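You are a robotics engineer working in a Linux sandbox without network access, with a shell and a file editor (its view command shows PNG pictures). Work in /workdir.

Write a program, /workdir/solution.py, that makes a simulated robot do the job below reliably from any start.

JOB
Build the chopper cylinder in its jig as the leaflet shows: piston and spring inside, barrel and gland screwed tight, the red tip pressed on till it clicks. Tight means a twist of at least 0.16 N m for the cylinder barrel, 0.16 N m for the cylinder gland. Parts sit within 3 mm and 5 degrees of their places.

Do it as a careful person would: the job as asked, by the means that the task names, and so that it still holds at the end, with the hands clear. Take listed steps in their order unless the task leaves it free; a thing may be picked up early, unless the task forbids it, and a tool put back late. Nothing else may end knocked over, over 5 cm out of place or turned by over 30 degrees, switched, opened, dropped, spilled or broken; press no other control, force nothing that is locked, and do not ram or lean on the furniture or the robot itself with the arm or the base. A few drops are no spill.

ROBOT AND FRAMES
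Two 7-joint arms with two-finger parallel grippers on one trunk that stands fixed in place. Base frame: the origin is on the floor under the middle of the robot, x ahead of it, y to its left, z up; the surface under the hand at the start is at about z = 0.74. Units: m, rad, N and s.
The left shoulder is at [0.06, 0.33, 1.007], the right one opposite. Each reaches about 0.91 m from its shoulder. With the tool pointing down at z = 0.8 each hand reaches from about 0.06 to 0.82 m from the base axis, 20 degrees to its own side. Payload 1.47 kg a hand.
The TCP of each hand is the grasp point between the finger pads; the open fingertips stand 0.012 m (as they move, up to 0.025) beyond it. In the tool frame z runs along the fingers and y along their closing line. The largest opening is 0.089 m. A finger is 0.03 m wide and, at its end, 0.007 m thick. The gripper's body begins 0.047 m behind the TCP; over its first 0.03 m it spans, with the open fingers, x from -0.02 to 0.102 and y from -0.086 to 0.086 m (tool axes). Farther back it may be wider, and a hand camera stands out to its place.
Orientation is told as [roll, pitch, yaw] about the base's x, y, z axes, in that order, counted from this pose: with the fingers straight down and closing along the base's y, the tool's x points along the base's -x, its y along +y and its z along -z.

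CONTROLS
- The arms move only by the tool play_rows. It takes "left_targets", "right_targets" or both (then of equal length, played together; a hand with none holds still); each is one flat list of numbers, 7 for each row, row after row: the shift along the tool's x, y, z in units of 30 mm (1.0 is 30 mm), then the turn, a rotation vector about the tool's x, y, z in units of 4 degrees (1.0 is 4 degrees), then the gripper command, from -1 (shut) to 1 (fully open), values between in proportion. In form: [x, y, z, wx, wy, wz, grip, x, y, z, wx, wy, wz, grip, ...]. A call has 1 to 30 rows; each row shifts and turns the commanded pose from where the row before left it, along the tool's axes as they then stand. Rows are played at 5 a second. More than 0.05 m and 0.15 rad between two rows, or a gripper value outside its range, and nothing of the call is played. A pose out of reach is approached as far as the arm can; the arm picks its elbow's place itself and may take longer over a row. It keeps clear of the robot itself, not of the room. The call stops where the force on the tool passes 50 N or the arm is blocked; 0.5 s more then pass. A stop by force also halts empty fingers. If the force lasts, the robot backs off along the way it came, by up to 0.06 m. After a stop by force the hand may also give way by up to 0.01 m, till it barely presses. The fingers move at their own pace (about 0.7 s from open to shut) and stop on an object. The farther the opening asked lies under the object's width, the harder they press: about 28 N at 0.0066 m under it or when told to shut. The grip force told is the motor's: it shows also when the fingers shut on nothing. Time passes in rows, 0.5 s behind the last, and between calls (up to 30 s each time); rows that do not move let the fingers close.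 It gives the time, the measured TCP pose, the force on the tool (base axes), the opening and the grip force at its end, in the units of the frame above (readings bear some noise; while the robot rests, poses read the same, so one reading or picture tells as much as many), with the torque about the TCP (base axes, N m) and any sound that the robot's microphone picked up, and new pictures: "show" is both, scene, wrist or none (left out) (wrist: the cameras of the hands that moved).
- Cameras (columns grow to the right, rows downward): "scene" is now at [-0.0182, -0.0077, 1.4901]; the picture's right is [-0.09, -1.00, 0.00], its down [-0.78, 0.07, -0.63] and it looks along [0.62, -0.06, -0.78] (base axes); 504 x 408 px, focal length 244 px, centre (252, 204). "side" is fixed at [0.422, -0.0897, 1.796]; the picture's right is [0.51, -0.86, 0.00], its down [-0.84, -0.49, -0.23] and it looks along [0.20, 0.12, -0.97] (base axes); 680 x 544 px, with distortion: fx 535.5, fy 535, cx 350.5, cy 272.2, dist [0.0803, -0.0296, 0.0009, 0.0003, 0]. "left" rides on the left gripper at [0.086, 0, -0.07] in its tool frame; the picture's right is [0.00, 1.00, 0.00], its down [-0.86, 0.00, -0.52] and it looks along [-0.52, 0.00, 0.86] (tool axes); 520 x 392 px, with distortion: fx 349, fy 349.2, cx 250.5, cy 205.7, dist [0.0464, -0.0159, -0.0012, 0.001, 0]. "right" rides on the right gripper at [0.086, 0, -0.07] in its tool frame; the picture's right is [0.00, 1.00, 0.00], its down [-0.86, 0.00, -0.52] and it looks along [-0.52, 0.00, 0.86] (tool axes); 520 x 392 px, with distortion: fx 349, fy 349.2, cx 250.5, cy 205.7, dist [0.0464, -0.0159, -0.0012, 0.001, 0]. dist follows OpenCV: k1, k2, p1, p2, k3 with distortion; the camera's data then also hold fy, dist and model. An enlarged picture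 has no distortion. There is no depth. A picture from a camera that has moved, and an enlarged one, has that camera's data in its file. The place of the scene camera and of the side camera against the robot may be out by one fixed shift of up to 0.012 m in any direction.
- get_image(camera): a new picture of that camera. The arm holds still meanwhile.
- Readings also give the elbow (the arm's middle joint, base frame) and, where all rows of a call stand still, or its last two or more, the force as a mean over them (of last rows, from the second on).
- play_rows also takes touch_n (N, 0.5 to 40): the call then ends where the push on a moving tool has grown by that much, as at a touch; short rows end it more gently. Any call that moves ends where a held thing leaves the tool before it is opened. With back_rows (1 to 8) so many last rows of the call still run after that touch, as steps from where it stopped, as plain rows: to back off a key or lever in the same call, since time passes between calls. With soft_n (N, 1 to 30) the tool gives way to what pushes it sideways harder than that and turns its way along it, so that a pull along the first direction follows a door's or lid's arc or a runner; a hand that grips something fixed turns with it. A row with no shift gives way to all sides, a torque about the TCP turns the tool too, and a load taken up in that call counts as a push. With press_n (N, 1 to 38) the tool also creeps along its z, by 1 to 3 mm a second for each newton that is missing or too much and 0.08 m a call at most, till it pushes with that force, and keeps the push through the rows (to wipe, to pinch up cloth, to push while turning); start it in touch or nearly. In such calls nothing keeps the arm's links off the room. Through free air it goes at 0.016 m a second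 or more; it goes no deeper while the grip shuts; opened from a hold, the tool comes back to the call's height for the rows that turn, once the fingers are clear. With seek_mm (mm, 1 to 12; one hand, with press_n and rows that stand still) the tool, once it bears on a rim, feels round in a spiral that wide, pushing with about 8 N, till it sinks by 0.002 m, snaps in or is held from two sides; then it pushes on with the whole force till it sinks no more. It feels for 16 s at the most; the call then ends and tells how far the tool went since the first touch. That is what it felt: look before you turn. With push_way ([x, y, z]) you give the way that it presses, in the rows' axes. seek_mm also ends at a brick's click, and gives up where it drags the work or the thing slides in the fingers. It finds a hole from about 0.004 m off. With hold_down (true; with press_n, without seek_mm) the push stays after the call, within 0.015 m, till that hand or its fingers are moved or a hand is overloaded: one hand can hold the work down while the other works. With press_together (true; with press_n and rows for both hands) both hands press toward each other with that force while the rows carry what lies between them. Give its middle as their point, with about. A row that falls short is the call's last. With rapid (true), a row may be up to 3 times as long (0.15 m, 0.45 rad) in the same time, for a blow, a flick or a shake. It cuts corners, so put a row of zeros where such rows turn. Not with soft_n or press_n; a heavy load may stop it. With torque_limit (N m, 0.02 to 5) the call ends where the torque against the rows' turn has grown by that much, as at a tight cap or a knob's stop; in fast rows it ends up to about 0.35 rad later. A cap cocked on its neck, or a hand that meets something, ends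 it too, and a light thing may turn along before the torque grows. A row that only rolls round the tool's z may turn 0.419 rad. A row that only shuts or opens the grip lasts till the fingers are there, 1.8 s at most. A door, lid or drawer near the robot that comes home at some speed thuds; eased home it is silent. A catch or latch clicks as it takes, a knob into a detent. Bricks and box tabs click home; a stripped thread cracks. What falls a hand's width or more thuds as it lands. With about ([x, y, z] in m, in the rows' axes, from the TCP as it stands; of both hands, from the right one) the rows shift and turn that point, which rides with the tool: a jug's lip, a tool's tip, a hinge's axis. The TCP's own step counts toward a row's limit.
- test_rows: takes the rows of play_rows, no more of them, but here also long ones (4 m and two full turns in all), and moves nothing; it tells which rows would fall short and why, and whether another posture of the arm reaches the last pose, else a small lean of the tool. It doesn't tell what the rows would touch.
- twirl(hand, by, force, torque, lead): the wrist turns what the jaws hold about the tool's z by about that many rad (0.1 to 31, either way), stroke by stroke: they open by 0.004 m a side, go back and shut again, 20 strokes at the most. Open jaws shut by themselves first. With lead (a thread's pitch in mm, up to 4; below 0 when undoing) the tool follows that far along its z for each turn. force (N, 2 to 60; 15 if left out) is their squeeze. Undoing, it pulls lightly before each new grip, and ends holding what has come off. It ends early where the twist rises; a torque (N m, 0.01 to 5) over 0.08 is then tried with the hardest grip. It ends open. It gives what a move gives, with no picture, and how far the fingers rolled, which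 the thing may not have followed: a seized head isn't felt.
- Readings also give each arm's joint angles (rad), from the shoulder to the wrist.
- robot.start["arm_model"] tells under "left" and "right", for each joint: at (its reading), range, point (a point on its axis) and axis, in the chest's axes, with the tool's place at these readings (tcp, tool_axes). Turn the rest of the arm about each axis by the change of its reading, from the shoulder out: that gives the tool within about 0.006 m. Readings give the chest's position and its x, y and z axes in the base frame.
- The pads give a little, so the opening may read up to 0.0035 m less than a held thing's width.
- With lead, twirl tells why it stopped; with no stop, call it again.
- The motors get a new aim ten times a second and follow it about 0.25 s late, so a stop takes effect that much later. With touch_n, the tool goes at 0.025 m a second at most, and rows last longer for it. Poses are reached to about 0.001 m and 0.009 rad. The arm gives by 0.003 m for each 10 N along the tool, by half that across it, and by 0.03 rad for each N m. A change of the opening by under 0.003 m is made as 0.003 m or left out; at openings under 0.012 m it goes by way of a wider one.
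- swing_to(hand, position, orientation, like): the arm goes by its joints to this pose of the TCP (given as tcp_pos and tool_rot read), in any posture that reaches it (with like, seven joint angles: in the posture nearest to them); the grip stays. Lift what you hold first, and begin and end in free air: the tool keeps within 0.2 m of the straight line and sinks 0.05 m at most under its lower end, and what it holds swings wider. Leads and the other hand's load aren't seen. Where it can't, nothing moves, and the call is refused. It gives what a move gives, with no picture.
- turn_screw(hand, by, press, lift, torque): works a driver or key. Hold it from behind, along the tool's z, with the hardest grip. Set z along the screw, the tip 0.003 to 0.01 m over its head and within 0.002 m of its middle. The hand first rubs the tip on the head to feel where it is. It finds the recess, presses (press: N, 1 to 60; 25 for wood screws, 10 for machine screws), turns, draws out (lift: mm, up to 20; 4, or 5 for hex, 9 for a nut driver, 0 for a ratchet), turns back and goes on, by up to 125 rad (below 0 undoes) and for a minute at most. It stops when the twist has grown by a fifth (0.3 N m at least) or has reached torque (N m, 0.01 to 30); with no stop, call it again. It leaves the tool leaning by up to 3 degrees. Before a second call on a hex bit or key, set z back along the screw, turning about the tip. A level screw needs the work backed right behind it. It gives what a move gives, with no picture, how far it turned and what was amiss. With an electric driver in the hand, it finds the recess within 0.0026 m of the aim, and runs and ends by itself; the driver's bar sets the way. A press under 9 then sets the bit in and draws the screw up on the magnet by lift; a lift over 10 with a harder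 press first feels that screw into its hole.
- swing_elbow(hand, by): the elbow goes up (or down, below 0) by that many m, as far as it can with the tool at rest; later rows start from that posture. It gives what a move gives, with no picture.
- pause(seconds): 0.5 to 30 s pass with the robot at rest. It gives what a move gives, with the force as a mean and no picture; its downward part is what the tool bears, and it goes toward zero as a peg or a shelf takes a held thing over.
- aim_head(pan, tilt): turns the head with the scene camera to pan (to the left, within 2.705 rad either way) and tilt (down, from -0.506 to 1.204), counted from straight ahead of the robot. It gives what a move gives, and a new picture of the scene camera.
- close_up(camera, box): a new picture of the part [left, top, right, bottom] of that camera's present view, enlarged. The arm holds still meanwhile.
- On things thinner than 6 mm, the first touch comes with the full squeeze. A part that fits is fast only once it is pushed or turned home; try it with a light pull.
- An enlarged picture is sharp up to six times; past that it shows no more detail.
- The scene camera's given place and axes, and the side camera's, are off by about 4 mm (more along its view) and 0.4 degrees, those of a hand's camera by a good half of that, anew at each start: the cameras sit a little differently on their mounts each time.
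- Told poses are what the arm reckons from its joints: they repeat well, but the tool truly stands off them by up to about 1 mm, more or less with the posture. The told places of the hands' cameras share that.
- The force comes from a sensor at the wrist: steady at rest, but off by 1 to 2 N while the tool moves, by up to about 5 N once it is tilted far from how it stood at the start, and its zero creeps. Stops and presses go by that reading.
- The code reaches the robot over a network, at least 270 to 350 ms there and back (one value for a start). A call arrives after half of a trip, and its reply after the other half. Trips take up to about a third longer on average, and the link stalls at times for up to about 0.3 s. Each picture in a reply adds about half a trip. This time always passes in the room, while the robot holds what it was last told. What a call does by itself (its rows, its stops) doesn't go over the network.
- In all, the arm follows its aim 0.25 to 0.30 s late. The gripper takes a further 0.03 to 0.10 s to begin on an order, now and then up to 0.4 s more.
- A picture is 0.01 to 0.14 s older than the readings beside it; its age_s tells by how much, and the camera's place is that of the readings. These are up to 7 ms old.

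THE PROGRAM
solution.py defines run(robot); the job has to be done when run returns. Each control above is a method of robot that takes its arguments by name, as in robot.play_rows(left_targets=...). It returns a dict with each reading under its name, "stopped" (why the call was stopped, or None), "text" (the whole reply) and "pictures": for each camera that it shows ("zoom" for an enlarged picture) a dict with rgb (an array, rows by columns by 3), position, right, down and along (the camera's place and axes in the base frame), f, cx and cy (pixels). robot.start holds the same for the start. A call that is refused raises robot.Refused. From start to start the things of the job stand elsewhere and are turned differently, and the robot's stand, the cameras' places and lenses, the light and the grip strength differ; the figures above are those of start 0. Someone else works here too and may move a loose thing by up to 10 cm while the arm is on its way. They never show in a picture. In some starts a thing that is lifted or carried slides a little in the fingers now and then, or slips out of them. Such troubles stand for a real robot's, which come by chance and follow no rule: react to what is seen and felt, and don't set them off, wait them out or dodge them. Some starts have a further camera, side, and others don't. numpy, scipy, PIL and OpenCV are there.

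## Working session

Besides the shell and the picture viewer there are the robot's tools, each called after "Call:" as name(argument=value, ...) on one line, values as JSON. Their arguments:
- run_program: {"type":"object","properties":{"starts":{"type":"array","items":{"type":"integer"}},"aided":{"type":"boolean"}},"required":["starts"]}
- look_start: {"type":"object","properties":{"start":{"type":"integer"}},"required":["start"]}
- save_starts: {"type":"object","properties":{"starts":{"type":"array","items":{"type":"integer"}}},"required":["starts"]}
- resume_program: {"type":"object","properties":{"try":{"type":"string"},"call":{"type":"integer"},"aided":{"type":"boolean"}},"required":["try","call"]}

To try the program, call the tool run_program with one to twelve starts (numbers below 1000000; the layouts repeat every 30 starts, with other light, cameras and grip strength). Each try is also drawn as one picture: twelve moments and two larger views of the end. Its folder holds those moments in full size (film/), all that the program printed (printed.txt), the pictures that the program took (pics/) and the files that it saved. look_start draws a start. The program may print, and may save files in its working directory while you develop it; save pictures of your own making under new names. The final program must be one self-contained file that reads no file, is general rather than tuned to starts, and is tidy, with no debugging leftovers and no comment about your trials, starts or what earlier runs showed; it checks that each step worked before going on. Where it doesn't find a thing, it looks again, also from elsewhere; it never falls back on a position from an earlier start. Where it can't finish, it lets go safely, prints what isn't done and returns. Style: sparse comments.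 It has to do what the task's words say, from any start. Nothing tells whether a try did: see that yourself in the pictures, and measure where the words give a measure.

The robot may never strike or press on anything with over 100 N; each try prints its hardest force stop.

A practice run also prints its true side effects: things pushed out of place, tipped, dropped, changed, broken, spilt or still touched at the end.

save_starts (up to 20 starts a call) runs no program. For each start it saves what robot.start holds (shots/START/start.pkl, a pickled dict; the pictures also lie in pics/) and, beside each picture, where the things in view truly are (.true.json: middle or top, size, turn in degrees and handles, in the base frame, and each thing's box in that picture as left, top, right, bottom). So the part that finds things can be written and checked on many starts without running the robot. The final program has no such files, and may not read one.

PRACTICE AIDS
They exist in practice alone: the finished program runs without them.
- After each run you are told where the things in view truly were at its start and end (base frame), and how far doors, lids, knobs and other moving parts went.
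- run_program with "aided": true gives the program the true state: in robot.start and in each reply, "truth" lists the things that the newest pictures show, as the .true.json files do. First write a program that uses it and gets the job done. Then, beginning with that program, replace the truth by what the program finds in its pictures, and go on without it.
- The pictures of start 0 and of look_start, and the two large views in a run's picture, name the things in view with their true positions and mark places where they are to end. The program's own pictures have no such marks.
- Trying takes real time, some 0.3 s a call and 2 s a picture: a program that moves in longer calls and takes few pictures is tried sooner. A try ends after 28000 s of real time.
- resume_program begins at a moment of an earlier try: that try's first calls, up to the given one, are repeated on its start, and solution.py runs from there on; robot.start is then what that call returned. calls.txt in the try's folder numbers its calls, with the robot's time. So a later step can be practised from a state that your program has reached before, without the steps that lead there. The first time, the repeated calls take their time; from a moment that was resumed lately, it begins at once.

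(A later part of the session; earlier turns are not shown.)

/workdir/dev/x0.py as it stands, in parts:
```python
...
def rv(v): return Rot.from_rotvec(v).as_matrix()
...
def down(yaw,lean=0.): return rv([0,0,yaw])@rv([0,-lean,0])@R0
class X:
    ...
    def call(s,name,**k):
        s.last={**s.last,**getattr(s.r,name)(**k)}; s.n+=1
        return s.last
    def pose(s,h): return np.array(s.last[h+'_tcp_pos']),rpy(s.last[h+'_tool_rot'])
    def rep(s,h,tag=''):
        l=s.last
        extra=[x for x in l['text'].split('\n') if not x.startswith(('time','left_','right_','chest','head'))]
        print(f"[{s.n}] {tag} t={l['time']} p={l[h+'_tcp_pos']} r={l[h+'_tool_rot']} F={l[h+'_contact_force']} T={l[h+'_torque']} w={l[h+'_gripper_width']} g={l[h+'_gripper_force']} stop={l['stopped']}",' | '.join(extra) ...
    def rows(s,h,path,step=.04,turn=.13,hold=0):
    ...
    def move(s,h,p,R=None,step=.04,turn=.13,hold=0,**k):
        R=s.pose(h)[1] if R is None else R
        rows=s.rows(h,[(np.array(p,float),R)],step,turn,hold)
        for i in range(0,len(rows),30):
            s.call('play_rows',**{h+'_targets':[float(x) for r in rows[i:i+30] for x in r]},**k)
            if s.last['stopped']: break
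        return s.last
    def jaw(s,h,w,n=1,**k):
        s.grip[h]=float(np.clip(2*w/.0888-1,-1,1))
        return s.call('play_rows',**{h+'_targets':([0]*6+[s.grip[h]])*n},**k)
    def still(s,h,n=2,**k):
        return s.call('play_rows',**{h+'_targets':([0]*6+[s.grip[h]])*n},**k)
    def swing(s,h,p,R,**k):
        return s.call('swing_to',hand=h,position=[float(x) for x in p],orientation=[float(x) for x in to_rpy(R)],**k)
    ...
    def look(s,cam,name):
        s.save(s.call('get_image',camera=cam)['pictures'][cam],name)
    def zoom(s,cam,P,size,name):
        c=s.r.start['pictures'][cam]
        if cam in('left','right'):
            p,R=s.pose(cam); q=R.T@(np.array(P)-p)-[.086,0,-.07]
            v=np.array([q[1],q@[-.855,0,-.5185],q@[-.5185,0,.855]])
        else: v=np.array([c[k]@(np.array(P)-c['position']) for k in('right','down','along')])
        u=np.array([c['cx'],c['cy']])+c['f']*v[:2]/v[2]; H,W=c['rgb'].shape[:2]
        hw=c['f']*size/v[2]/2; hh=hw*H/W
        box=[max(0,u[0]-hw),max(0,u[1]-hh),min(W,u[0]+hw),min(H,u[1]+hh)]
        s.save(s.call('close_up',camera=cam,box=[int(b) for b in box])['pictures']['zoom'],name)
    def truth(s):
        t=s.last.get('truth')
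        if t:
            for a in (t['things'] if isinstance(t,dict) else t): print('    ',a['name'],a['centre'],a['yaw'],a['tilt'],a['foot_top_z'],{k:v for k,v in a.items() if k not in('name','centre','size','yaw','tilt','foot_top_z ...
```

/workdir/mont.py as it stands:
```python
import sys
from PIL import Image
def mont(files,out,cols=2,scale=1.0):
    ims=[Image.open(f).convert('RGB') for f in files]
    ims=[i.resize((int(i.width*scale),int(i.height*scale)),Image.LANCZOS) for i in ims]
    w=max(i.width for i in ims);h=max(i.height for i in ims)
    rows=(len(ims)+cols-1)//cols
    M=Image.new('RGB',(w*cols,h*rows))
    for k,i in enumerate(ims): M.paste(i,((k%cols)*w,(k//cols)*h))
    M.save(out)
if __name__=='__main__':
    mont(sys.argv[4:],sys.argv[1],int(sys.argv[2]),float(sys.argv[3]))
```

```bash
cd /workdir/runs/006_start0; head -24 printed.txt | cut -c1-260; python3 ../../mont.py /workdir/m.png 4 0.9 a0.png z0.png a1.png b0.png a2.png p0.png g0.png a3.png g1.png g2.png z1.png
```

```text
<class 'list'>
[1]  t=1.9 p=[0.2998, -0.4503, 1.0498] r=[0.002, -0.001, -0.295] F=[0.2, -0.1, -0.1] T=[0.01, 0.02, 0.0] w=0.0888 g=0.1 stop=None 
[2] hover t=4.9 p=[0.6248, 0.0507, 0.8651] r=[0.0, 0.0, 0.0] F=[-0.3, 0.1, -0.1] T=[-0.01, -0.04, 0.0] w=0.0888 g=0.0 stop=None left joints allow a turn about the tool's z of: [0.349, -6.283]
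[0.599, 0.648, -0.188, 1.438, 0.129, 1.068, -2.758]
[3] again t=6.8 p=[0.6236, 0.05, 0.8631] r=[0.0, 0.0, 0.0] F=[-0.4, 0.2, -0.1] T=[-0.04, -0.05, 0.0] w=0.0888 g=0.1 stop=None left joints allow a turn about the tool's z of: [0.349, -6.283]
[4] +.5mm t=7.8 p=[0.6248, 0.051, 0.864] r=[0.0, 0.0, 0.0] F=[-0.1, 0.0, 0.0] T=[0.0, -0.01, 0.0] w=0.0888 g=0.0 stop=None left joints allow a turn about the tool's z of: [0.349, -6.283]
[5] still t=8.9 p=[0.6247, 0.0508, 0.8639] r=[0.0, 0.0, 0.0] F=[-0.1, 0.0, 0.1] T=[0.0, -0.01, 0.0] w=0.0888 g=0.2 stop=None left joints allow a turn about the tool's z of: [0.349, -6.283]
[6] still t=9.9 p=[0.6247, 0.0508, 0.8639] r=[0.0, 0.0, 0.0] F=[-0.1, 0.0, 0.0] T=[-0.01, -0.02, 0.01] w=0.0888 g=0.0 stop=None left joints allow a turn about the tool's z of: [0.349, -6.283]
[7] still t=11.0 p=[0.6247, 0.0508, 0.8639] r=[0.0, 0.0, 0.0] F=[-0.2, 0.0, 0.0] T=[0.0, -0.03, 0.0] w=0.0888 g=0.0 stop=None left joints allow a turn about the tool's z of: [0.349, -6.283]
[8] pause t=12.3 p=[0.6247, 0.0508, 0.8639] r=[0.0, 0.0, 0.0] F=[-0.2, -0.1, 0.0] T=[0.01, -0.03, 0.01] w=0.0888 g=0.0 stop=None 
[9] pause t=13.6 p=[0.6247, 0.0508, 0.8639] r=[0.0, 0.0, 0.0] F=[-0.1, -0.1, 0.0] T=[0.01, -0.02, 0.0] w=0.0888 g=0.1 stop=None 
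[10] y+.5 t=14.7 p=[0.6247, 0.0508, 0.864] r=[0.0, 0.0, 0.0] F=[-0.2, -0.1, -0.1] T=[0.01, -0.03, 0.0] w=0.0888 g=0.0 stop=None left joints allow a turn about the tool's z of: [0.349, -6.283]
[11] y+.5 t=15.7 p=[0.6247, 0.0515, 0.8639] r=[0.0, 0.0, -0.002] F=[-0.1, 0.2, -0.2] T=[-0.03, 0.0, 0.01] w=0.0888 g=0.1 stop=None left joints allow a turn about the tool's z of: [0.349, -6.283]
[12] y+.5 t=16.8 p=[0.6247, 0.0515, 0.864] r=[0.0, 0.0, 0.0] F=[-0.2, 0.2, -0.1] T=[-0.02, -0.02, 0.0] w=0.0888 g=0.0 stop=None left joints allow a turn about the tool's z of: [0.349, -6.283]
[15] yaw t=20.8 p=[0.6238, 0.05, 0.8632] r=[-0.002, 0.0, -0.796] F=[-0.2, 0.2, -0.2] T=[-0.03, -0.03, 0.01] w=0.0888 g=0.2 stop=None left joints allow a turn about the tool's z of: [0.0, -6.283]
[-0.208, 0.925, 1.03, 1.398, -0.799, 1.264, -3.058]
[17] yaw t=22.8 p=[0.6238, 0.0503, 0.8636] r=[0.002, -0.004, -0.974] F=[0.0, 0.3, -0.2] T=[-0.04, -0.01, 0.0] w=0.0888 g=0.1 stop=None left hand out of reach, approached as far as the arm can: row 2 (row 2: joint 7 at its end (1 is at the shoulder); short by 0
[-0.3, 1.543, 1.819, 1.358, -1.599, 1.817, -3.06]
[19] yaw t=25.1 p=[0.6235, 0.0504, 0.8634] r=[0.003, 0.0, -0.977] F=[-0.5, -0.1, 0.1] T=[0.0, -0.05, 0.01] w=0.0888 g=0.1 stop=None left hand out of reach, approached as far as the arm can: row 1 (row 1: joint 7 at its end (1 is at the shoulder); short by 0.0 
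[-0.305, 1.518, 1.789, 1.358, -1.569, 1.794, -3.061]
[21] yaw t=26.7 p=[0.6235, 0.0513, 0.8639] r=[0.004, 0.0, -0.976] F=[0.0, 0.1, 0.0] T=[-0.02, 0.01, 0.01] w=0.0888 g=0.1 stop=None left hand out of reach, approached as far as the arm can: row 1 (row 1: joint 7 at its end (1 is at the shoulder); short by 0.0 m
[-0.307, 1.518, 1.789, 1.358, -1.569, 1.796, -3.061]
[24] barrel t=31.0 p=[0.4598, 0.0233, 0.8402] r=[-0.002, -0.45, 0.001] F=[-0.3, 0.2, -0.3] T=[-0.02, -0.05, -0.03] w=0.0888 g=0.1 stop=None left joints allow a turn about the tool's z of: [1.571, -4.712]
[28] piston t=35.7 p=[0.6428, 0.1832, 0.9193] r=[0.003, -0.002, 0.0] F=[-0.4, -0.2, 0.0] T=[0.02, -0.05, 0.01] w=0.0888 g=0.1 stop=None left joints allow a turn about the tool's z of: [0.698, -5.236]
```

View /workdir/m.png

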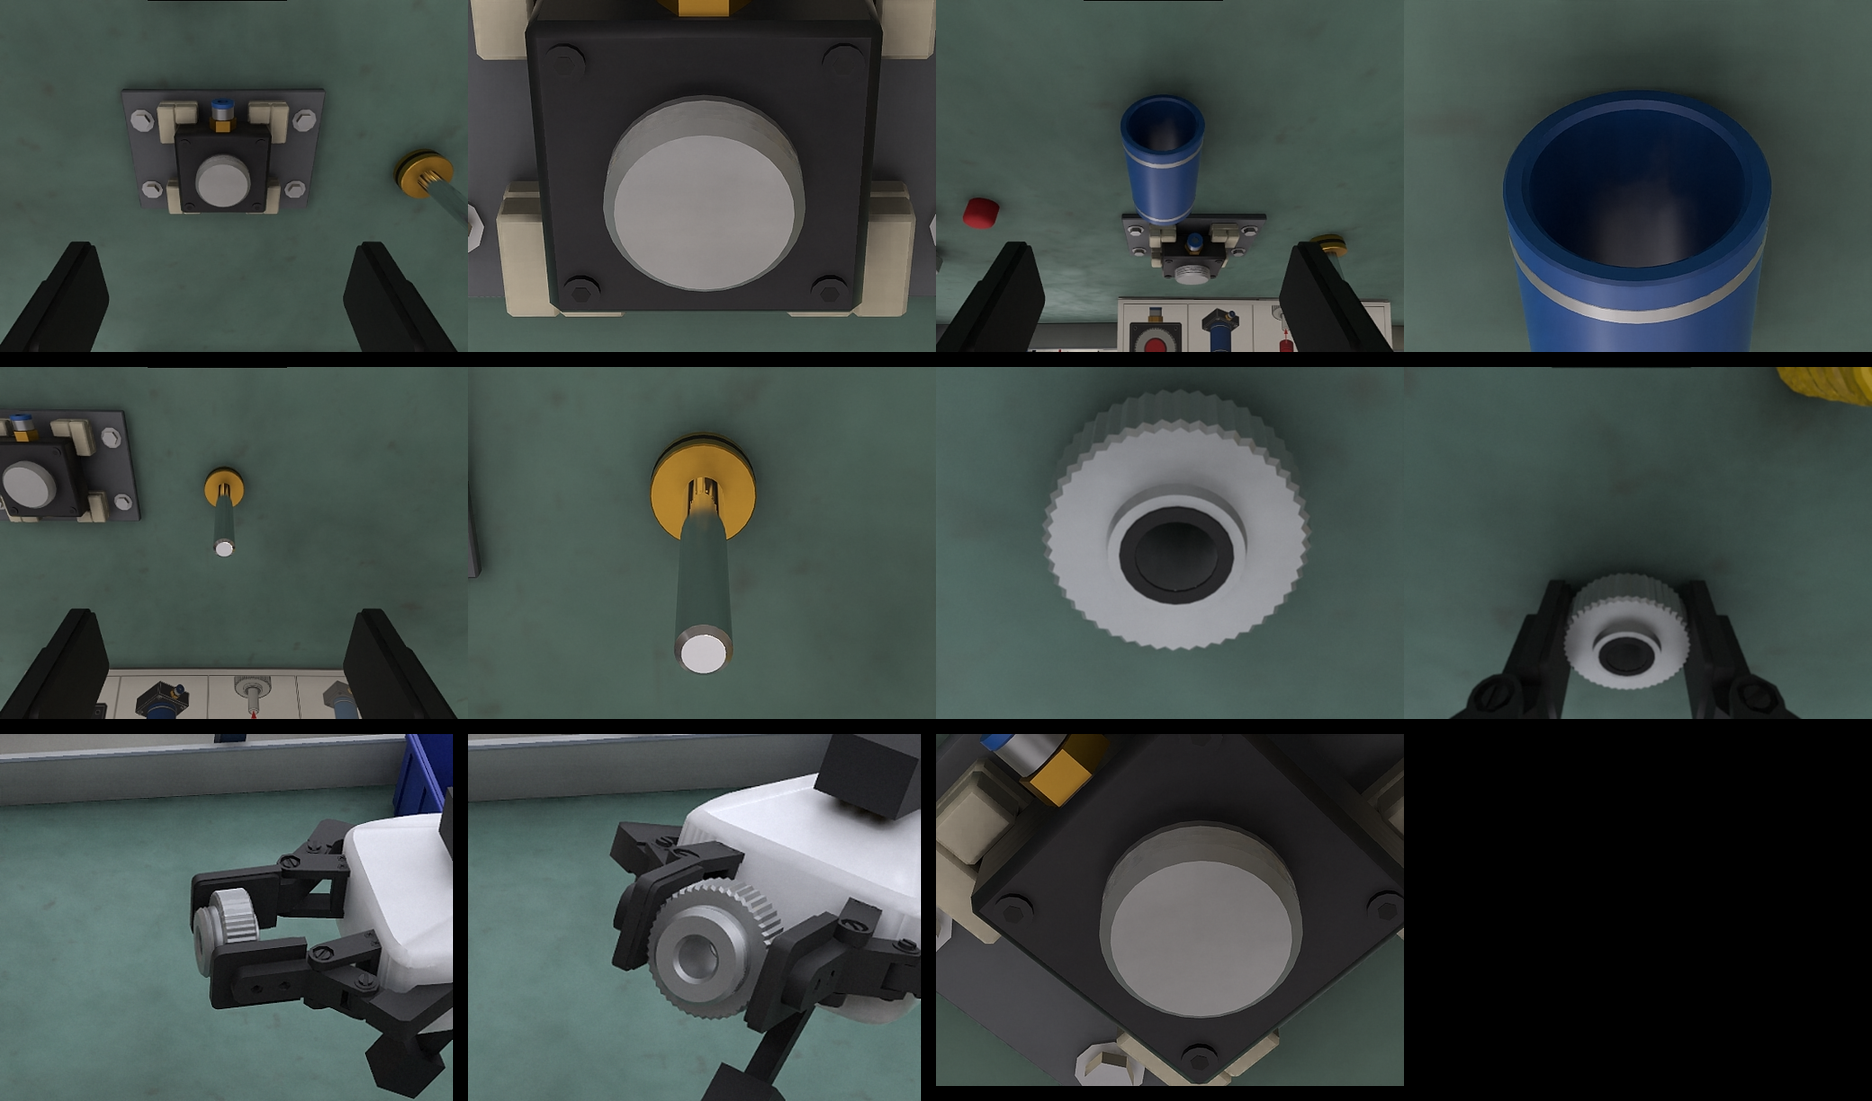

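```bash
cd /workdir/dev; cat >> x0.py <<'E'
    def tr(s,name,cam='side'):
        s.call('get_image',camera=cam)
        for a in s.last['truth']:
            if name in a['name']:
                print('    ',a['name'],a['centre'],a['yaw'],a['tilt'],a['foot_top_z'],{k:v for k,v in a.items() if k not in('name','centre','size','yaw','tilt','foot_top_z','box')} or ''); return np.array(a['centre'])
    def exact(s,h,p,R=None,**k):
        s.move(h,p,R,**k)
        for i in range(3):
            if np.linalg.norm(s.pose(h)[0]-p)<.0005: break
            s.move(h,p,R)
E
sed -i "s/'chest','head'))\]/'chest','head','left joints','right joints'))]/" x0.py
cat > e2.py <<'E'
def run(robot):
    x=X(robot); h='left'
    x.swing('right',[.3,-.45,1.05],down(-.3))
    F=np.array([.6237,.05,.784])
    B=np.array([.494,.024,.76])
    R=down(0,.44)
    x.grip[h]=.5
    x.move(h,B-.08*R[:,2],R); x.rep(h,'pre')
    x.move(h,B-.009*R[:,2],R,step=.02,touch_n=5); x.rep(h,'at')
    x.jaw(h,0); x.rep(h,'shut'); x.look(h,'a0')
    p,R=x.pose(h); off=R.T@(B-p); ax=R.T@np.array([1,0,0])
    x.move(h,p+[0,0,.2]); x.rep(h,'up')
    S=np.array([.56,.3,.775])
    R2=rv([0,0,np.pi])@rv([0,np.pi/2,0])@R
    print(R2@ax,R2[:,2])
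    x.swing(h,S+[0,0,.12]-R2@off,R2); x.rep(h,'swung'); print(x.last['left_joint angles'])
    x.move(h,S+[0,0,.01]-R2@off,R2); x.rep(h,'low'); x.look('scene','a1')
    x.move(h,S+[0,0,-.004]-R2@off,R2,step=.002,touch_n=3); x.rep(h,'touch')
    x.jaw(h,.07); x.rep(h,'open')
    x.move(h,x.pose(h)[0]-.07*R2[:,2]+[0,0,.02]); x.move(h,x.pose(h)[0]+[0,0,.12])
    B=x.tr('barrel',h)
    R=down(.8)
    x.swing(h,B+[0,0,.15],R); x.rep(h,'over');print(x.last['left_joint angles'])
    x.move(h,B+[0,0,.1],R); x.zoom(h,B+[0,0,.02],.1,'b0')
    x.exact(h,B+[0,0,.03],R); x.jaw(h,0); x.rep(h,'shut'); x.look(h,'a2')
    p,R=x.pose(h); off=B-p; print(off)
    x.move(h,p+[0,0,.08]); x.move(h,F+[0,0,.07]-off)
    x.exact(h,F+[0,0,.04]-off); x.rep(h,'above'); x.look(h,'a3'); x.tr('barrel',h)
    x.move(h,F+[0,0,.02]-off,step=.002,touch_n=4); x.rep(h,'touch'); x.tr('barrel',h)
    x.still(h,3,press_n=5); x.rep(h,'press'); x.tr('barrel',h); print(x.last['left_joint angles'])
    for i in range(6):
        x.call('twirl',hand=h,by=3.14,force=15,torque=.22,lead=1.5); x.rep(h,'twirl');print(x.last['left_joint angles']); x.tr('barrel',h)
        if x.last['stopped'] or 'tight' in x.last['text']: break
    print(x.last['text'])
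    x.move(h,x.pose(h)[0]+[0,0,.1]); x.look(h,'a4'); x.zoom('scene',F,.2,'s0'); x.truth()
E
cat x0.py e2.py > ../solution.py
```

```text
(no output)
```

Call:
run_program(starts=[0], aided=true)

```text
start 0: the program ran to its end; ended at 190 s after 49 calls; force stops 0; side effects: chopper foot was pushed out of place; chopper barrel is still touched; picture: runs/007_start0/film.png
truly, at the start (base frame, m): piston with rod middle [0.643, 0.183, 0.792], turned 67.0 degrees; return spring middle [0.579, -0.18, 0.758], turned 35.0 degrees; cylinder barrel middle [0.494, 0.024, 0.76], turned -179.0 degrees; cylinder gland middle [0.667, -0.228, 0.753], turned -167.0 degrees; rod tip middle [0.572, -0.119, 0.749], turned 23.0 degrees; cylinder foot middle [0.624, 0.05, 0.768], turned -90.0 degrees
truly, at the end (base frame, m): piston with rod middle [0.643, 0.183, 0.792], turned 67.0 degrees; return spring middle [0.579, -0.18, 0.758], turned 35.0 degrees; cylinder barrel middle [0.63, 0.049, 0.896], turned 179.0 degrees; cylinder gland middle [0.667, -0.228, 0.753], turned -167.0 degrees; rod tip middle [0.572, -0.119, 0.749], turned 23.0 degrees; cylinder foot middle [0.623, 0.049, 0.855], turned -90.0 degrees; leaflet middle [0.961, 0.163, 0.873], turned -90.0 degrees
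ol got
     cylinder barrel [0.624, 0.049, 0.819] 180.0 0 [0.784, 0.854] 
[33] press t=49.7 p=[0.6243, 0.0495, 0.8493] r=[-0.003, -0.001, 0.803] F=[-1.9, 0.9, 4.5] T=[0.14, 0.04, 0.04] w=0.04 g=28.0 stop=None 
     cylinder barrel [0.624, 0.049, 0.819] 180.0 0 [0.784, 0.854] 
[0.161, 0.696, 0.408, 1.454, -0.298, 1.049, -1.707]
[35] twirl t=66.3 p=[0.6266, 0.0482, 0.8459] r=[-0.003, -0.004, -0.244] F=[-0.2, 0.3, 0.0] T=[-0.05, -0.01, 0.0] w=0.0596 g=0.0 stop=None fingers rolled: 3.142 | strokes: 2
[0.03, 0.761, 0.604, 1.433, -0.456, 1.086, -2.67]
     cylinder barrel [0.63, 0.049, 0.813] -2.0 0 [0.778, 0.848] 
[37] twirl t=90.4 p=[0.6294, 0.0504, 0.846] r=[-0.002, -0.005, -0.251] F=[-0.1, -0.1, -0.3] T=[0.01, -0.02, 0.0] w=0.0596 g=0.1 stop=None fingers rolled: 3.142 | strokes: 3
[0.023, 0.77, 0.611, 1.422, -0.464, 1.091, -2.679]
     cylinder barrel [0.63, 0.05, 0.812] 178.0 0 [0.777, 0.847] 
[39] twirl t=114.4 p=[0.6302, 0.05, 0.8459] r=[-0.001, -0.004, -0.262] F=[-0.1, 0.0, -0.3] T=[0.01, -0.02, 0.0] w=0.0588 g=0.0 stop=None fingers rolled: 3.142 | strokes: 3
[0.019, 0.775, 0.616, 1.415, -0.471, 1.094, -2.686]
     cylinder barrel [0.63, 0.05, 0.812] -3.0 0 [0.777, 0.847] 
[41] twirl t=138.5 p=[0.6304, 0.05, 0.8451] r=[0.002, -0.005, -0.26] F=[-0.1, 0.0, 0.0] T=[0.01, -0.02, -0.01] w=0.0588 g=0.0 stop=None fingers rolled: 3.142 | strokes: 3
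[0.021, 0.777, 0.618, 1.415, -0.476, 1.096, -2.681]
     cylinder barrel [0.63, 0.05, 0.811] 178.0 0 [0.776, 0.846] 
[43] twirl t=162.5 p=[0.6301, 0.0501, 0.8448] r=[-0.004, -0.01, -0.263] F=[-0.1, 0.1, -0.1] T=[-0.01, 0.0, 0.01] w=0.0588 g=0.1 stop=None fingers rolled: 3.142 | strokes: 3
[0.012, 0.773, 0.623, 1.428, -0.478, 1.084, -2.684]
     cylinder barrel [0.63, 0.05, 0.81] -2.0 0 [0.775, 0.845] 
[45] twirl t=186.6 p=[0.63, 0.05, 0.8445] r=[-0.005, -0.007, -0.267] F=[0.0, -0.1, 0.1] T=[0.01, 0.0, 0.0] w=0.0588 g=0.0 stop=None fingers rolled: 3.142 | strokes: 3
[0.01, 0.777, 0.627, 1.424, -0.478, 1.087, -2.69]
     cylinder barrel [0.63, 0.05, 0.809] 179.0 0 [0.774, 0.844] 
taken
     piston with rod [0.643, 0.183, 0.792] 67.0 0 [0.74, 0.844] 
     return spring [0.579, -0.18, 0.758] 35.0 0 [0.74, 0.776] 
     cylinder barrel [0.63, 0.049, 0.896] 179.0 0 [0.861, 0.932] 
     cylinder gland [0.667, -0.228, 0.753] -167.0 0 [0.74, 0.765] 
     rod tip [0.572, -0.119, 0.749] 23.0 0 [0.74, 0.758] 
     cylinder foot [0.623, 0.049, 0.855] -90.0 0 [0.839, 0.871] 
     leaflet [0.961, 0.163, 0.873] -90.0 0 [0.74, 1.005]
```

```bash
cd /workdir/runs; cd $(ls -d */ | tail -1); pwd; grep -v "^left_\|^right_\|^chest" printed.txt | cut -c1-420; python3 ../../mont.py /workdir/m.png 4 0.8 a0.png a1.png b0.png a2.png a3.png a4.png s0.png
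```

```text
/workdir/runs/007_start0
[2] pre t=4.0 p=[0.4611, 0.0245, 0.8331] r=[0.003, -0.441, 0.002] F=[0.0, -0.2, -0.1] T=[0.05, 0.0, 0.02] w=0.0668 g=0.1 stop=None 
[3] at t=7.7 p=[0.4888, 0.024, 0.7671] r=[-0.005, -0.44, 0.004] F=[-0.2, 0.0, 0.0] T=[0.0, -0.02, 0.01] w=0.0668 g=0.0 stop=None 
[4] shut t=9.1 p=[0.4891, 0.0238, 0.7683] r=[-0.003, -0.441, 0.004] F=[-0.8, 1.0, 2.8] T=[0.06, -0.03, 0.04] w=0.0396 g=28.3 stop=None 
[6] up t=11.5 p=[0.4892, 0.0242, 0.9669] r=[-0.004, -0.438, 0.003] F=[-0.1, 0.3, -0.8] T=[-0.03, 0.01, -0.02] w=0.0396 g=27.1 stop=None 
[-2.42384896e-16  2.06718195e-19 -1.00000000e+00] [ 0.9043212   0.00129261 -0.42685067]
[7] swung t=16.1 p=[0.5511, 0.2995, 0.8997] r=[0.005, 1.131, -3.136] F=[-0.2, -0.2, -1.0] T=[0.02, 0.0, -0.01] w=0.0396 g=27.6 stop=None 
[-0.867, 0.607, 1.107, 2.737, 0.374, -1.175, -0.593]
[8] low t=17.6 p=[0.5524, 0.3009, 0.7898] r=[0.002, 1.133, -3.14] F=[-0.1, 0.3, -1.0] T=[-0.03, -0.03, -0.05] w=0.0396 g=28.0 stop=None 
[10] touch t=20.3 p=[0.5521, 0.3007, 0.7805] r=[0.001, 1.131, -3.131] F=[-0.4, 0.0, 0.3] T=[0.02, 0.0, -0.01] w=0.0396 g=28.2 stop=stopped in row 7 (left hand): the force on the tool changed by as much as was asked; the commanded pose now lies on the row's line, as far along as the tool got stopped in row 7 (left hand): the force on the tool changed by as much as was asked; the commanded pose now lies on the row's li
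[11] open t=21.6 p=[0.5521, 0.3007, 0.7805] r=[0.003, 1.131, -3.131] F=[-0.3, 0.1, 0.2] T=[0.0, 0.01, -0.02] w=0.0696 g=0.1 stop=None 
     cylinder barrel [0.56, 0.301, 0.775] 180.0 0 [0.74, 0.81] 
[15] over t=29.2 p=[0.5598, 0.3016, 0.9242] r=[0.0, 0.003, 0.796] F=[-0.4, 0.3, -0.2] T=[-0.04, -0.06, 0.01] w=0.0696 g=0.0 stop=None 
[-0.3, 0.155, 0.372, 1.991, -0.063, 1.009, -2.243]
[21] shut t=36.3 p=[0.5602, 0.3012, 0.8053] r=[0.002, 0.0, 0.803] F=[-0.3, 0.3, 0.0] T=[-0.03, -0.05, 0.0] w=0.04 g=27.8 stop=None 
[-0.0002 -0.0002 -0.0303]
[28] above t=44.9 p=[0.6241, 0.0502, 0.8539] r=[-0.005, 0.0, 0.803] F=[-0.1, 0.1, -0.9] T=[-0.03, -0.01, -0.01] w=0.04 g=27.7 stop=None 
     cylinder barrel [0.624, 0.05, 0.824] 180.0 0 [0.788, 0.859] 
[31] touch t=47.8 p=[0.6243, 0.0497, 0.8493] r=[-0.005, 0.0, 0.803] F=[-0.2, 0.0, 0.4] T=[0.02, -0.04, 0.01] w=0.04 g=27.8 stop=stopped in row 5 (left hand): the force on the tool changed by as much as was asked; the commanded pose now lies on the row's line, as far along as the tool got stopped in row 5 (left hand): the force on the tool changed by as much as was asked; the commanded pose now lies on the row's line,
     cylinder barrel [0.624, 0.049, 0.819] 180.0 0 [0.784, 0.854] 
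[33] press t=49.7 p=[0.6243, 0.0495, 0.8493] r=[-0.003, -0.001, 0.803] F=[-1.9, 0.9, 4.5] T=[0.14, 0.04, 0.04] w=0.04 g=28.0 stop=None 
     cylinder barrel [0.624, 0.049, 0.819] 180.0 0 [0.784, 0.854] 
[0.161, 0.696, 0.408, 1.454, -0.298, 1.049, -1.707]
[35] twirl t=66.3 p=[0.6266, 0.0482, 0.8459] r=[-0.003, -0.004, -0.244] F=[-0.2, 0.3, 0.0] T=[-0.05, -0.01, 0.0] w=0.0596 g=0.0 stop=None fingers rolled: 3.142 | strokes: 2
[0.03, 0.761, 0.604, 1.433, -0.456, 1.086, -2.67]
     cylinder barrel [0.63, 0.049, 0.813] -2.0 0 [0.778, 0.848] 
[37] twirl t=90.4 p=[0.6294, 0.0504, 0.846] r=[-0.002, -0.005, -0.251] F=[-0.1, -0.1, -0.3] T=[0.01, -0.02, 0.0] w=0.0596 g=0.1 stop=None fingers rolled: 3.142 | strokes: 3
[0.023, 0.77, 0.611, 1.422, -0.464, 1.091, -2.679]
     cylinder barrel [0.63, 0.05, 0.812] 178.0 0 [0.777, 0.847] 
[39] twirl t=114.4 p=[0.6302, 0.05, 0.8459] r=[-0.001, -0.004, -0.262] F=[-0.1, 0.0, -0.3] T=[0.01, -0.02, 0.0] w=0.0588 g=0.0 stop=None fingers rolled: 3.142 | strokes: 3
[0.019, 0.775, 0.616, 1.415, -0.471, 1.094, -2.686]
     cylinder barrel [0.63, 0.05, 0.812] -3.0 0 [0.777, 0.847] 
[41] twirl t=138.5 p=[0.6304, 0.05, 0.8451] r=[0.002, -0.005, -0.26] F=[-0.1, 0.0, 0.0] T=[0.01, -0.02, -0.01] w=0.0588 g=0.0 stop=None fingers rolled: 3.142 | strokes: 3
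[0.021, 0.777, 0.618, 1.415, -0.476, 1.096, -2.681]
     cylinder barrel [0.63, 0.05, 0.811] 178.0 0 [0.776, 0.846] 
[43] twirl t=162.5 p=[0.6301, 0.0501, 0.8448] r=[-0.004, -0.01, -0.263] F=[-0.1, 0.1, -0.1] T=[-0.01, 0.0, 0.01] w=0.0588 g=0.1 stop=None fingers rolled: 3.142 | strokes: 3
[0.012, 0.773, 0.623, 1.428, -0.478, 1.084, -2.684]
     cylinder barrel [0.63, 0.05, 0.81] -2.0 0 [0.775, 0.845] 
[45] twirl t=186.6 p=[0.63, 0.05, 0.8445] r=[-0.005, -0.007, -0.267] F=[0.0, -0.1, 0.1] T=[0.01, 0.0, 0.0] w=0.0588 g=0.0 stop=None fingers rolled: 3.142 | strokes: 3
[0.01, 0.777, 0.627, 1.424, -0.478, 1.087, -2.69]
     cylinder barrel [0.63, 0.05, 0.809] 179.0 0 [0.774, 0.844] 
taken
     piston with rod [0.643, 0.183, 0.792] 67.0 0 [0.74, 0.844] 
     return spring [0.579, -0.18, 0.758] 35.0 0 [0.74, 0.776] 
     cylinder barrel [0.63, 0.049, 0.896] 179.0 0 [0.861, 0.932] 
     cylinder gland [0.667, -0.228, 0.753] -167.0 0 [0.74, 0.765] 
     rod tip [0.572, -0.119, 0.749] 23.0 0 [0.74, 0.758] 
     cylinder foot [0.623, 0.049, 0.855] -90.0 0 [0.839, 0.871] 
     leaflet [0.961, 0.163, 0.873] -90.0 0 [0.74, 1.005] 
```

View /workdir/m.png

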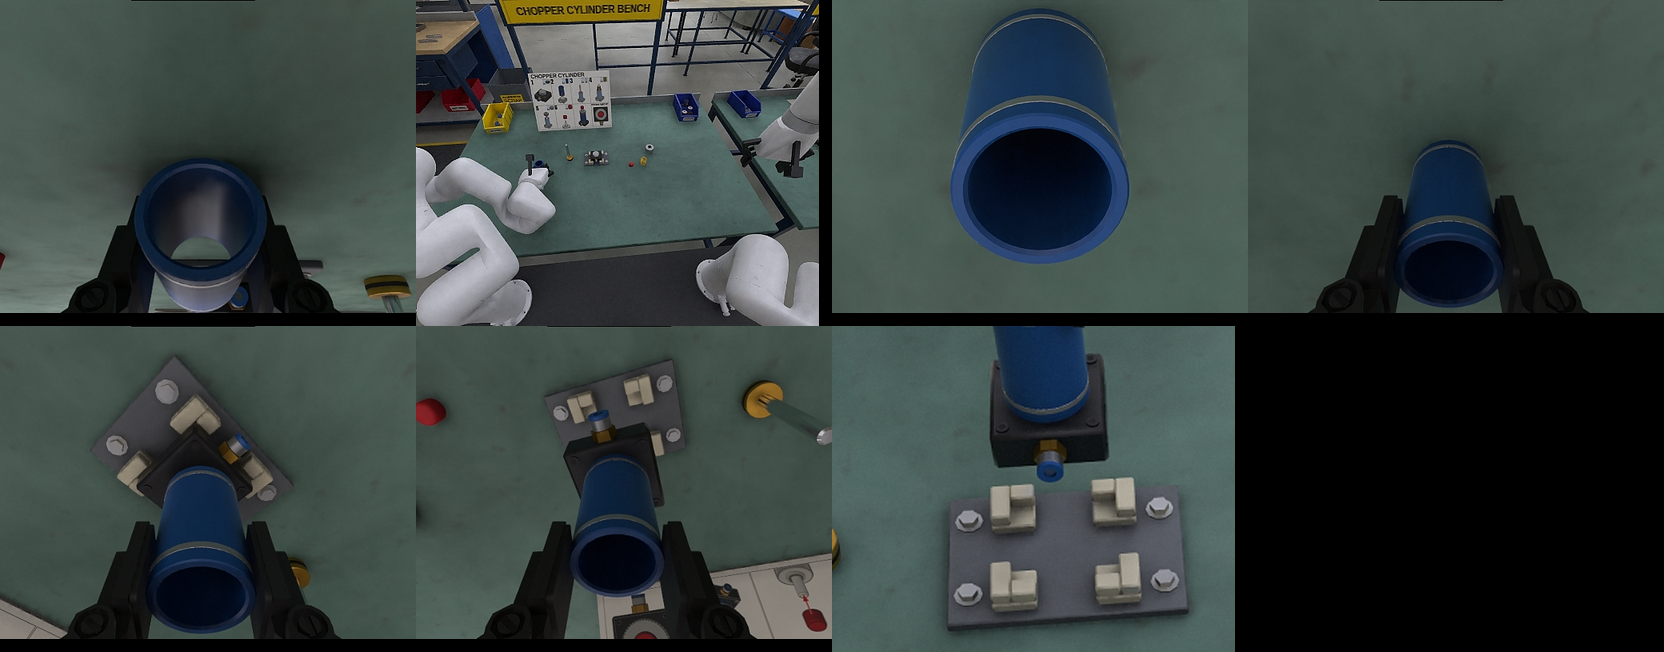

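```bash
cd /workdir/dev; python3 - <<'E'
s=open('x0.py').read()
s=s.replace("stop={l['stopped']}\",' | '.join(extra))","stop={str(l['stopped'])[:110]}\",' | '.join(e for e in extra if e!=l['stopped'])[:400])")
s=s.replace("c=s.r.start['pictures'][cam]","c=s.call('get_image',camera=cam)['pictures'][cam]")
open('x0.py','w').write(s)
E
cat > e3.py <<'E'
def run(robot):
    x=X(robot); h='left'
    F=np.array([.6302,.05,.784])
    def tw(name,n):
        for i in range(n):
            x.call('twirl',hand=h,by=6.28,force=15,torque=.22,lead=1.5); x.rep(h,'twirl'); x.tr(name,h)
            if 'rolled: 6.28' not in x.last['text']: break
        x.grip[h]=.7
    tw('barrel',3)
    x.move(h,x.pose(h)[0]+[0,0,.1]); x.look(h,'a0')
    R=down(.3)
    P=np.array([.643,.183,.844])
    x.move(h,x.pose(h)[0]+[0,0,.03],R); x.move(h,P+[0,0,.1],R); x.jaw(h,.04)
    x.exact(h,P+[0,0,.003],R); x.jaw(h,0); x.rep(h,'rod'); x.look(h,'a1')
    off=x.pose(h)[0]-[.643,.183,.74]
    x.move(h,x.pose(h)[0]+[0,0,.13]); x.exact(h,np.array([F[0],F[1],.85])+off+[.001,0,0]); x.rep(h,'over'); x.look(h,'a2'); x.tr('piston',h)
    x.move(h,np.array([F[0],F[1],.783])+off+[.001,0,0],step=.004,touch_n=4); x.rep(h,'in'); x.tr('piston',h)
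    x.still(h,3,press_n=8,seek_mm=4); x.rep(h,'seek'); x.tr('piston',h)
    x.jaw(h,.04); x.move(h,x.pose(h)[0]+[0,0,.06]); x.look(h,'a3'); x.tr('piston',h)
    x.swing(h,[.3,.45,1.05],down(.3))
    h='right'
    S=np.array([.579,-.18,.776]); R=down(0)
    x.swing(h,S+[0,0,.1],R); x.jaw(h,.05); x.zoom(h,S-[0,0,.018],.08,'b0')
    x.exact(h,S+[0,0,.012],R); x.jaw(h,.026); x.rep(h,'spring'); x.look(h,'a4');x.jaw(h,0); x.rep(h,'spring');x.look(h,'a5')
    off=x.pose(h)[0]-[.579,-.18,.74]
    x.move(h,x.pose(h)[0]+[0,0,.17]); x.exact(h,np.array([F[0],F[1],.895])+off); x.rep(h,'over'); x.tr('spring',h)
    x.move(h,np.array([F[0],F[1],.81])+off,step=.004,touch_n=4); x.rep(h,'in'); x.tr('spring',h); x.look(h,'a6')
    x.jaw(h,.045); x.rep(h,'let go'); x.move(h,x.pose(h)[0]+[0,0,.08]); x.look(h,'a7'); x.tr('spring',h)
    G=np.array([.667,-.228,.765])
    x.grip[h]=.6; x.move(h,G+[0,0,.1]); x.exact(h,G+[0,0,.007],R); x.jaw(h,0); x.rep(h,'gland')
    off=x.pose(h)[0]-[.667,-.228,.74]
    x.move(h,x.pose(h)[0]+[0,0,.17]); x.exact(h,np.array([F[0],F[1],.895])+off); x.rep(h,'over'); x.tr('gland',h)
    x.move(h,np.array([F[0],F[1],.83])+off,step=.004,touch_n=4); x.rep(h,'in'); x.tr('gland',h); x.look(h,'a8')
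    x.still(h,3,press_n=8,seek_mm=4); x.rep(h,'seek'); x.tr('gland',h)
    tw('gland',6)
    x.move(h,x.pose(h)[0]+[0,0,.1]); x.look(h,'a9'); x.tr('piston',h)
    T=np.array([.572,-.119,.758])
    x.grip[h]=0; x.move(h,T+[0,0,.19],R); x.move(h,T+[0,0,.08]); x.zoom(h,T,.06,'b1'); x.exact(h,T+[0,0,.011],R); x.jaw(h,0); x.rep(h,'tip'); x.look(h,'b2')
    off=x.pose(h)[0]-[.572,-.119,.74]
    x.move(h,x.pose(h)[0]+[0,0,.17])
    x.swing(h,[.40,-.15,1.15],down(2.4,1.9)); x.zoom('scene',x.pose(h)[0],.12,'b3'); x.swing(h,[.55,-.05,1.0],R)
    x.exact(h,np.array([F[0],F[1],.895])+off); x.rep(h,'over'); x.tr('tip',h)
    x.move(h,np.array([F[0],F[1],.87])+off,step=.002,touch_n=4); x.rep(h,'in'); x.tr('tip',h)
    for f in (8,12,16,22,30):
        x.still(h,5,press_n=f); x.rep(h,'press'); x.tr('tip',h)
    x.jaw(h,.05); x.move(h,x.pose(h)[0]+[0,0,.08]); x.look(h,'b4'); x.zoom('scene',F+[0,0,.05],.2,'s0'); x.truth()
E
cat x0.py e3.py > ../solution.py
```

```text
(no output)
```

Call:
resume_program(try="007_start0", call=45, aided=true)

```text
start 0: the program crashed; ended at 378 s after 85 calls; force stops 0; side effects: chopper tip is still touched; picture: runs/008_start0/film.png
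truly, at the start (base frame, m): piston with rod middle [0.643, 0.183, 0.792], turned 67.0 degrees; return spring middle [0.579, -0.18, 0.758], turned 35.0 degrees; cylinder barrel middle [0.494, 0.024, 0.76], turned -179.0 degrees; cylinder gland middle [0.667, -0.228, 0.753], turned -167.0 degrees; rod tip middle [0.572, -0.119, 0.749], turned 23.0 degrees; cylinder foot middle [0.624, 0.05, 0.768], turned -90.0 degrees
truly, at the end (base frame, m): piston with rod middle [0.63, 0.05, 0.836], turned 78.0 degrees; return spring middle [0.631, 0.051, 0.816], turned 39.0 degrees; cylinder barrel middle [0.63, 0.05, 0.809], turned 127.0 degrees; cylinder gland middle [0.63, 0.05, 0.852], turned -165.0 degrees; rod tip middle [0.572, -0.12, 0.919], turned 23.0 degrees; cylinder foot middle [0.623, 0.05, 0.768], turned -90.0 degrees
rn spring [0.631, 0.05, 0.816] 39.0 0 [0.798, 0.834] 
[57] gland t=305.3 p=[0.6664, -0.2283, 0.771] r=[0.0, 0.002, 0.002] F=[-0.1, -0.6, 0.1] T=[0.11, -0.01, 0.0] w=0.0424 g=27.9 stop=None 
[62] over t=314.4 p=[0.6297, 0.0497, 0.9263] r=[0.0, 0.002, 0.002] F=[0.1, -0.7, -0.5] T=[0.12, 0.02, 0.0] w=0.0424 g=27.6 stop=None 
     cylinder gland [0.63, 0.05, 0.908] -165.0 0 [0.895, 0.921] 
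[64] in t=319.0 p=[0.6304, 0.0496, 0.8716] r=[0.0, 0.002, 0.002] F=[0.2, -0.3, 0.4] T=[0.12, 0.01, 0.01] w=0.0424 g=28.3 stop=stopped in row 16 (right hand): the force on the tool changed by as much as was asked; the commanded pose now  
     cylinder gland [0.63, 0.049, 0.854] -165.0 0 [0.841, 0.866] 
[67] seek t=337.5 p=[0.6264, 0.0499, 0.8724] r=[-0.005, -0.014, -0.017] F=[3.7, -5.8, 9.6] T=[-0.16, -0.06, 0.03] w=0.0424 g=28.3 stop=None the right tool went since the first touch: [-0.0038, 0.0003, 0.0007]
     cylinder gland [0.627, 0.05, 0.854] -166.0 2 [0.841, 0.868] 
[69] twirl t=357.7 p=[0.6277, 0.05, 0.8702] r=[-0.014, -0.004, 3.135] F=[0.2, -0.4, 0.2] T=[0.07, 0.03, -0.01] w=0.064 g=0.0 stop=None fingers rolled: 6.283 | strokes: 3
     cylinder gland [0.63, 0.05, 0.852] -165.0 0 [0.839, 0.865] 
     piston with rod [0.63, 0.05, 0.836] 78.0 0 [0.784, 0.888] 
[82] tip t=375.4 p=[0.5717, -0.1189, 0.7693] r=[-0.002, -0.005, 0.002] F=[0.3, -0.1, 0.1] T=[0.03, 0.05, 0.0] w=0.0196 g=27.3 stop=None 
Traceback (most recent call last):
  File "solution.py", line 112, in run
    x.swing(h,[.40,-.15,1.15],down(2.4,1.9)); x.zoom('scene',x.pose(h)[0],.12,'b3'); x.swing(h,[.55,-.05,1.0],R)
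    ~~~~~~~^^^^^^^^^^^^^^^^^^^^^^^^^^^^^^^^^
  File "solution.py", line 42, in swing
    return s.call('swing_to',hand=h,position=[float(x) for x in p],orientation=[float(x) for x in to_rpy(R)],**k)
           ~~~~~~^^^^^^^^^^^^^^^^^^^^^^^^^^^^^^^^^^^^^^^^^^^^^^^^^^^^^^^^^^^^^^^^^^^^^^^^^^^^^^^^^^^^^^^^^^^^^^^^
  File "solution.py", line 12, in call
    s.last={**s.last,**getattr(s.r,name)(**k)}; s.n+=1
                       ~~~~~~~~~~~~~~~~~^^^^^
Refused: it found no way there; nothing moved
```

```bash
cd /workdir/runs; cd $(ls -d */ | tail -1); pwd; head -52 printed.txt | cut -c1-420; python3 ../../mont.py /workdir/m.png 5 0.72 a?.png b?.png s0.png
```

```text
/workdir/runs/008_start0
[1] twirl t=209.2 p=[0.6297, 0.0501, 0.8453] r=[0.01, 0.012, 3.086] F=[0.1, 0.0, 0.0] T=[0.01, 0.01, 0.0] w=0.0592 g=0.2 stop=the twist at the wrist rose to the torque asked for fingers rolled: 0.716 | strokes: 2 | stopped: the twist at the wrist rose to the torque asked for
     cylinder barrel [0.63, 0.05, 0.809] 128.0 0 [0.774, 0.844] 
[12] rod t=226.3 p=[0.6434, 0.1829, 0.8467] r=[0.005, 0.002, 0.3] F=[0.0, -0.1, 0.0] T=[-0.02, -0.01, -0.01] w=0.012 g=27.8 stop=None 
[18] over t=234.9 p=[0.6312, 0.0494, 0.9566] r=[0.005, 0.002, 0.3] F=[-0.1, 0.1, -1.8] T=[-0.01, -0.02, 0.0] w=0.012 g=28.0 stop=None 
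     piston with rod [0.63, 0.049, 0.901] 67.0 0 [0.849, 0.953] 
[21] in t=240.2 p=[0.6317, 0.0496, 0.8909] r=[0.005, 0.002, 0.3] F=[-0.3, 0.3, -0.4] T=[-0.04, 0.0, -0.01] w=0.012 g=27.9 stop=None 
     piston with rod [0.631, 0.049, 0.836] 67.0 0 [0.784, 0.888] 
[23] seek t=258.1 p=[0.6319, 0.0497, 0.8896] r=[0.0, -0.002, 0.314] F=[-0.6, 1.2, 5.6] T=[0.06, 0.03, 0.0] w=0.012 g=27.6 stop=None the left tool went since the first touch: [0.0003, 0.0004, -0.001]
     piston with rod [0.631, 0.049, 0.836] 78.0 0 [0.784, 0.888] 
     piston with rod [0.631, 0.05, 0.836] 77.0 0 [0.784, 0.888] 
[37] spring t=276.8 p=[0.579, -0.1803, 0.7876] r=[0.0, 0.0, 0.002] F=[-0.1, -0.1, -0.1] T=[0.0, 0.0, 0.0] w=0.028 g=18.5 stop=None 
[39] spring t=278.8 p=[0.579, -0.1802, 0.7877] r=[0.0, 0.0, 0.002] F=[-0.1, -0.1, 0.0] T=[0.02, -0.01, -0.01] w=0.028 g=27.2 stop=None 
[45] over t=288.0 p=[0.6306, 0.0499, 0.9425] r=[0.0, 0.0, 0.002] F=[0.1, -0.1, -0.3] T=[0.03, 0.02, -0.01] w=0.028 g=27.4 stop=None 
     return spring [0.631, 0.05, 0.913] 36.0 0 [0.895, 0.931] 
[47] in t=293.5 p=[0.6302, 0.0499, 0.869] r=[0.0, 0.0, 0.0] F=[0.1, -0.3, 0.8] T=[0.06, 0.03, 0.0] w=0.028 g=27.4 stop=stopped in row 21 (right hand): the force on the tool changed by as much as was asked; the commanded pose now  
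     return spring [0.631, 0.049, 0.84] 36.0 0 [0.822, 0.858] 
[50] let go t=295.8 p=[0.6301, 0.05, 0.8689] r=[0.0, 0.0, 0.002] F=[0.3, -0.4, 0.2] T=[0.08, 0.05, 0.01] w=0.0448 g=0.1 stop=None 
     return spring [0.631, 0.05, 0.816] 39.0 0 [0.798, 0.834] 
[57] gland t=305.3 p=[0.6664, -0.2283, 0.771] r=[0.0, 0.002, 0.002] F=[-0.1, -0.6, 0.1] T=[0.11, -0.01, 0.0] w=0.0424 g=27.9 stop=None 
[62] over t=314.4 p=[0.6297, 0.0497, 0.9263] r=[0.0, 0.002, 0.002] F=[0.1, -0.7, -0.5] T=[0.12, 0.02, 0.0] w=0.0424 g=27.6 stop=None 
     cylinder gland [0.63, 0.05, 0.908] -165.0 0 [0.895, 0.921] 
[64] in t=319.0 p=[0.6304, 0.0496, 0.8716] r=[0.0, 0.002, 0.002] F=[0.2, -0.3, 0.4] T=[0.12, 0.01, 0.01] w=0.0424 g=28.3 stop=stopped in row 16 (right hand): the force on the tool changed by as much as was asked; the commanded pose now  
     cylinder gland [0.63, 0.049, 0.854] -165.0 0 [0.841, 0.866] 
[67] seek t=337.5 p=[0.6264, 0.0499, 0.8724] r=[-0.005, -0.014, -0.017] F=[3.7, -5.8, 9.6] T=[-0.16, -0.06, 0.03] w=0.0424 g=28.3 stop=None the right tool went since the first touch: [-0.0038, 0.0003, 0.0007]
     cylinder gland [0.627, 0.05, 0.854] -166.0 2 [0.841, 0.868] 
[69] twirl t=357.7 p=[0.6277, 0.05, 0.8702] r=[-0.014, -0.004, 3.135] F=[0.2, -0.4, 0.2] T=[0.07, 0.03, -0.01] w=0.064 g=0.0 stop=None fingers rolled: 6.283 | strokes: 3
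     cylinder gland [0.63, 0.05, 0.852] -165.0 0 [0.839, 0.865] 
     piston with rod [0.63, 0.05, 0.836] 78.0 0 [0.784, 0.888] 
[82] tip t=375.4 p=[0.5717, -0.1189, 0.7693] r=[-0.002, -0.005, 0.002] F=[0.3, -0.1, 0.1] T=[0.03, 0.05, 0.0] w=0.0196 g=27.3 stop=None 
Traceback (most recent call last):
  File "solution.py", line 112, in run
    x.swing(h,[.40,-.15,1.15],down(2.4,1.9)); x.zoom('scene',x.pose(h)[0],.12,'b3'); x.swing(h,[.55,-.05,1.0],R)
    ~~~~~~~^^^^^^^^^^^^^^^^^^^^^^^^^^^^^^^^^
  File "solution.py", line 42, in swing
    return s.call('swing_to',hand=h,position=[float(x) for x in p],orientation=[float(x) for x in to_rpy(R)],**k)
           ~~~~~~^^^^^^^^^^^^^^^^^^^^^^^^^^^^^^^^^^^^^^^^^^^^^^^^^^^^^^^^^^^^^^^^^^^^^^^^^^^^^^^^^^^^^^^^^^^^^^^^
  File "solution.py", line 12, in call
    s.last={**s.last,**getattr(s.r,name)(**k)}; s.n+=1
                       ~~~~~~~~~~~~~~~~~^^^^^
Refused: it found no way there; nothing movedTraceback (most recent call last):
  File "/workdir/runs/008_start0/../../mont.py", line 12, in <module>
    mont(sys.argv[4:],sys.argv[1],int(sys.argv[2]),float(sys.argv[3]))
    ~~~~^^^^^^^^^^^^^^^^^^^^^^^^^^^^^^^^^^^^^^^^^^^^^^^^^^^^^^^^^^^^^^
  File "/workdir/runs/008_start0/../../mont.py", line 4, in mont
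    ims=[Image.open(f).convert('RGB') for f in files]
         ~~~~~~~~~~^^^
    fp = builtins.open(filename, "rb")
FileNotFoundError: [Errno 2] No such file or directory: 's0.png'
```

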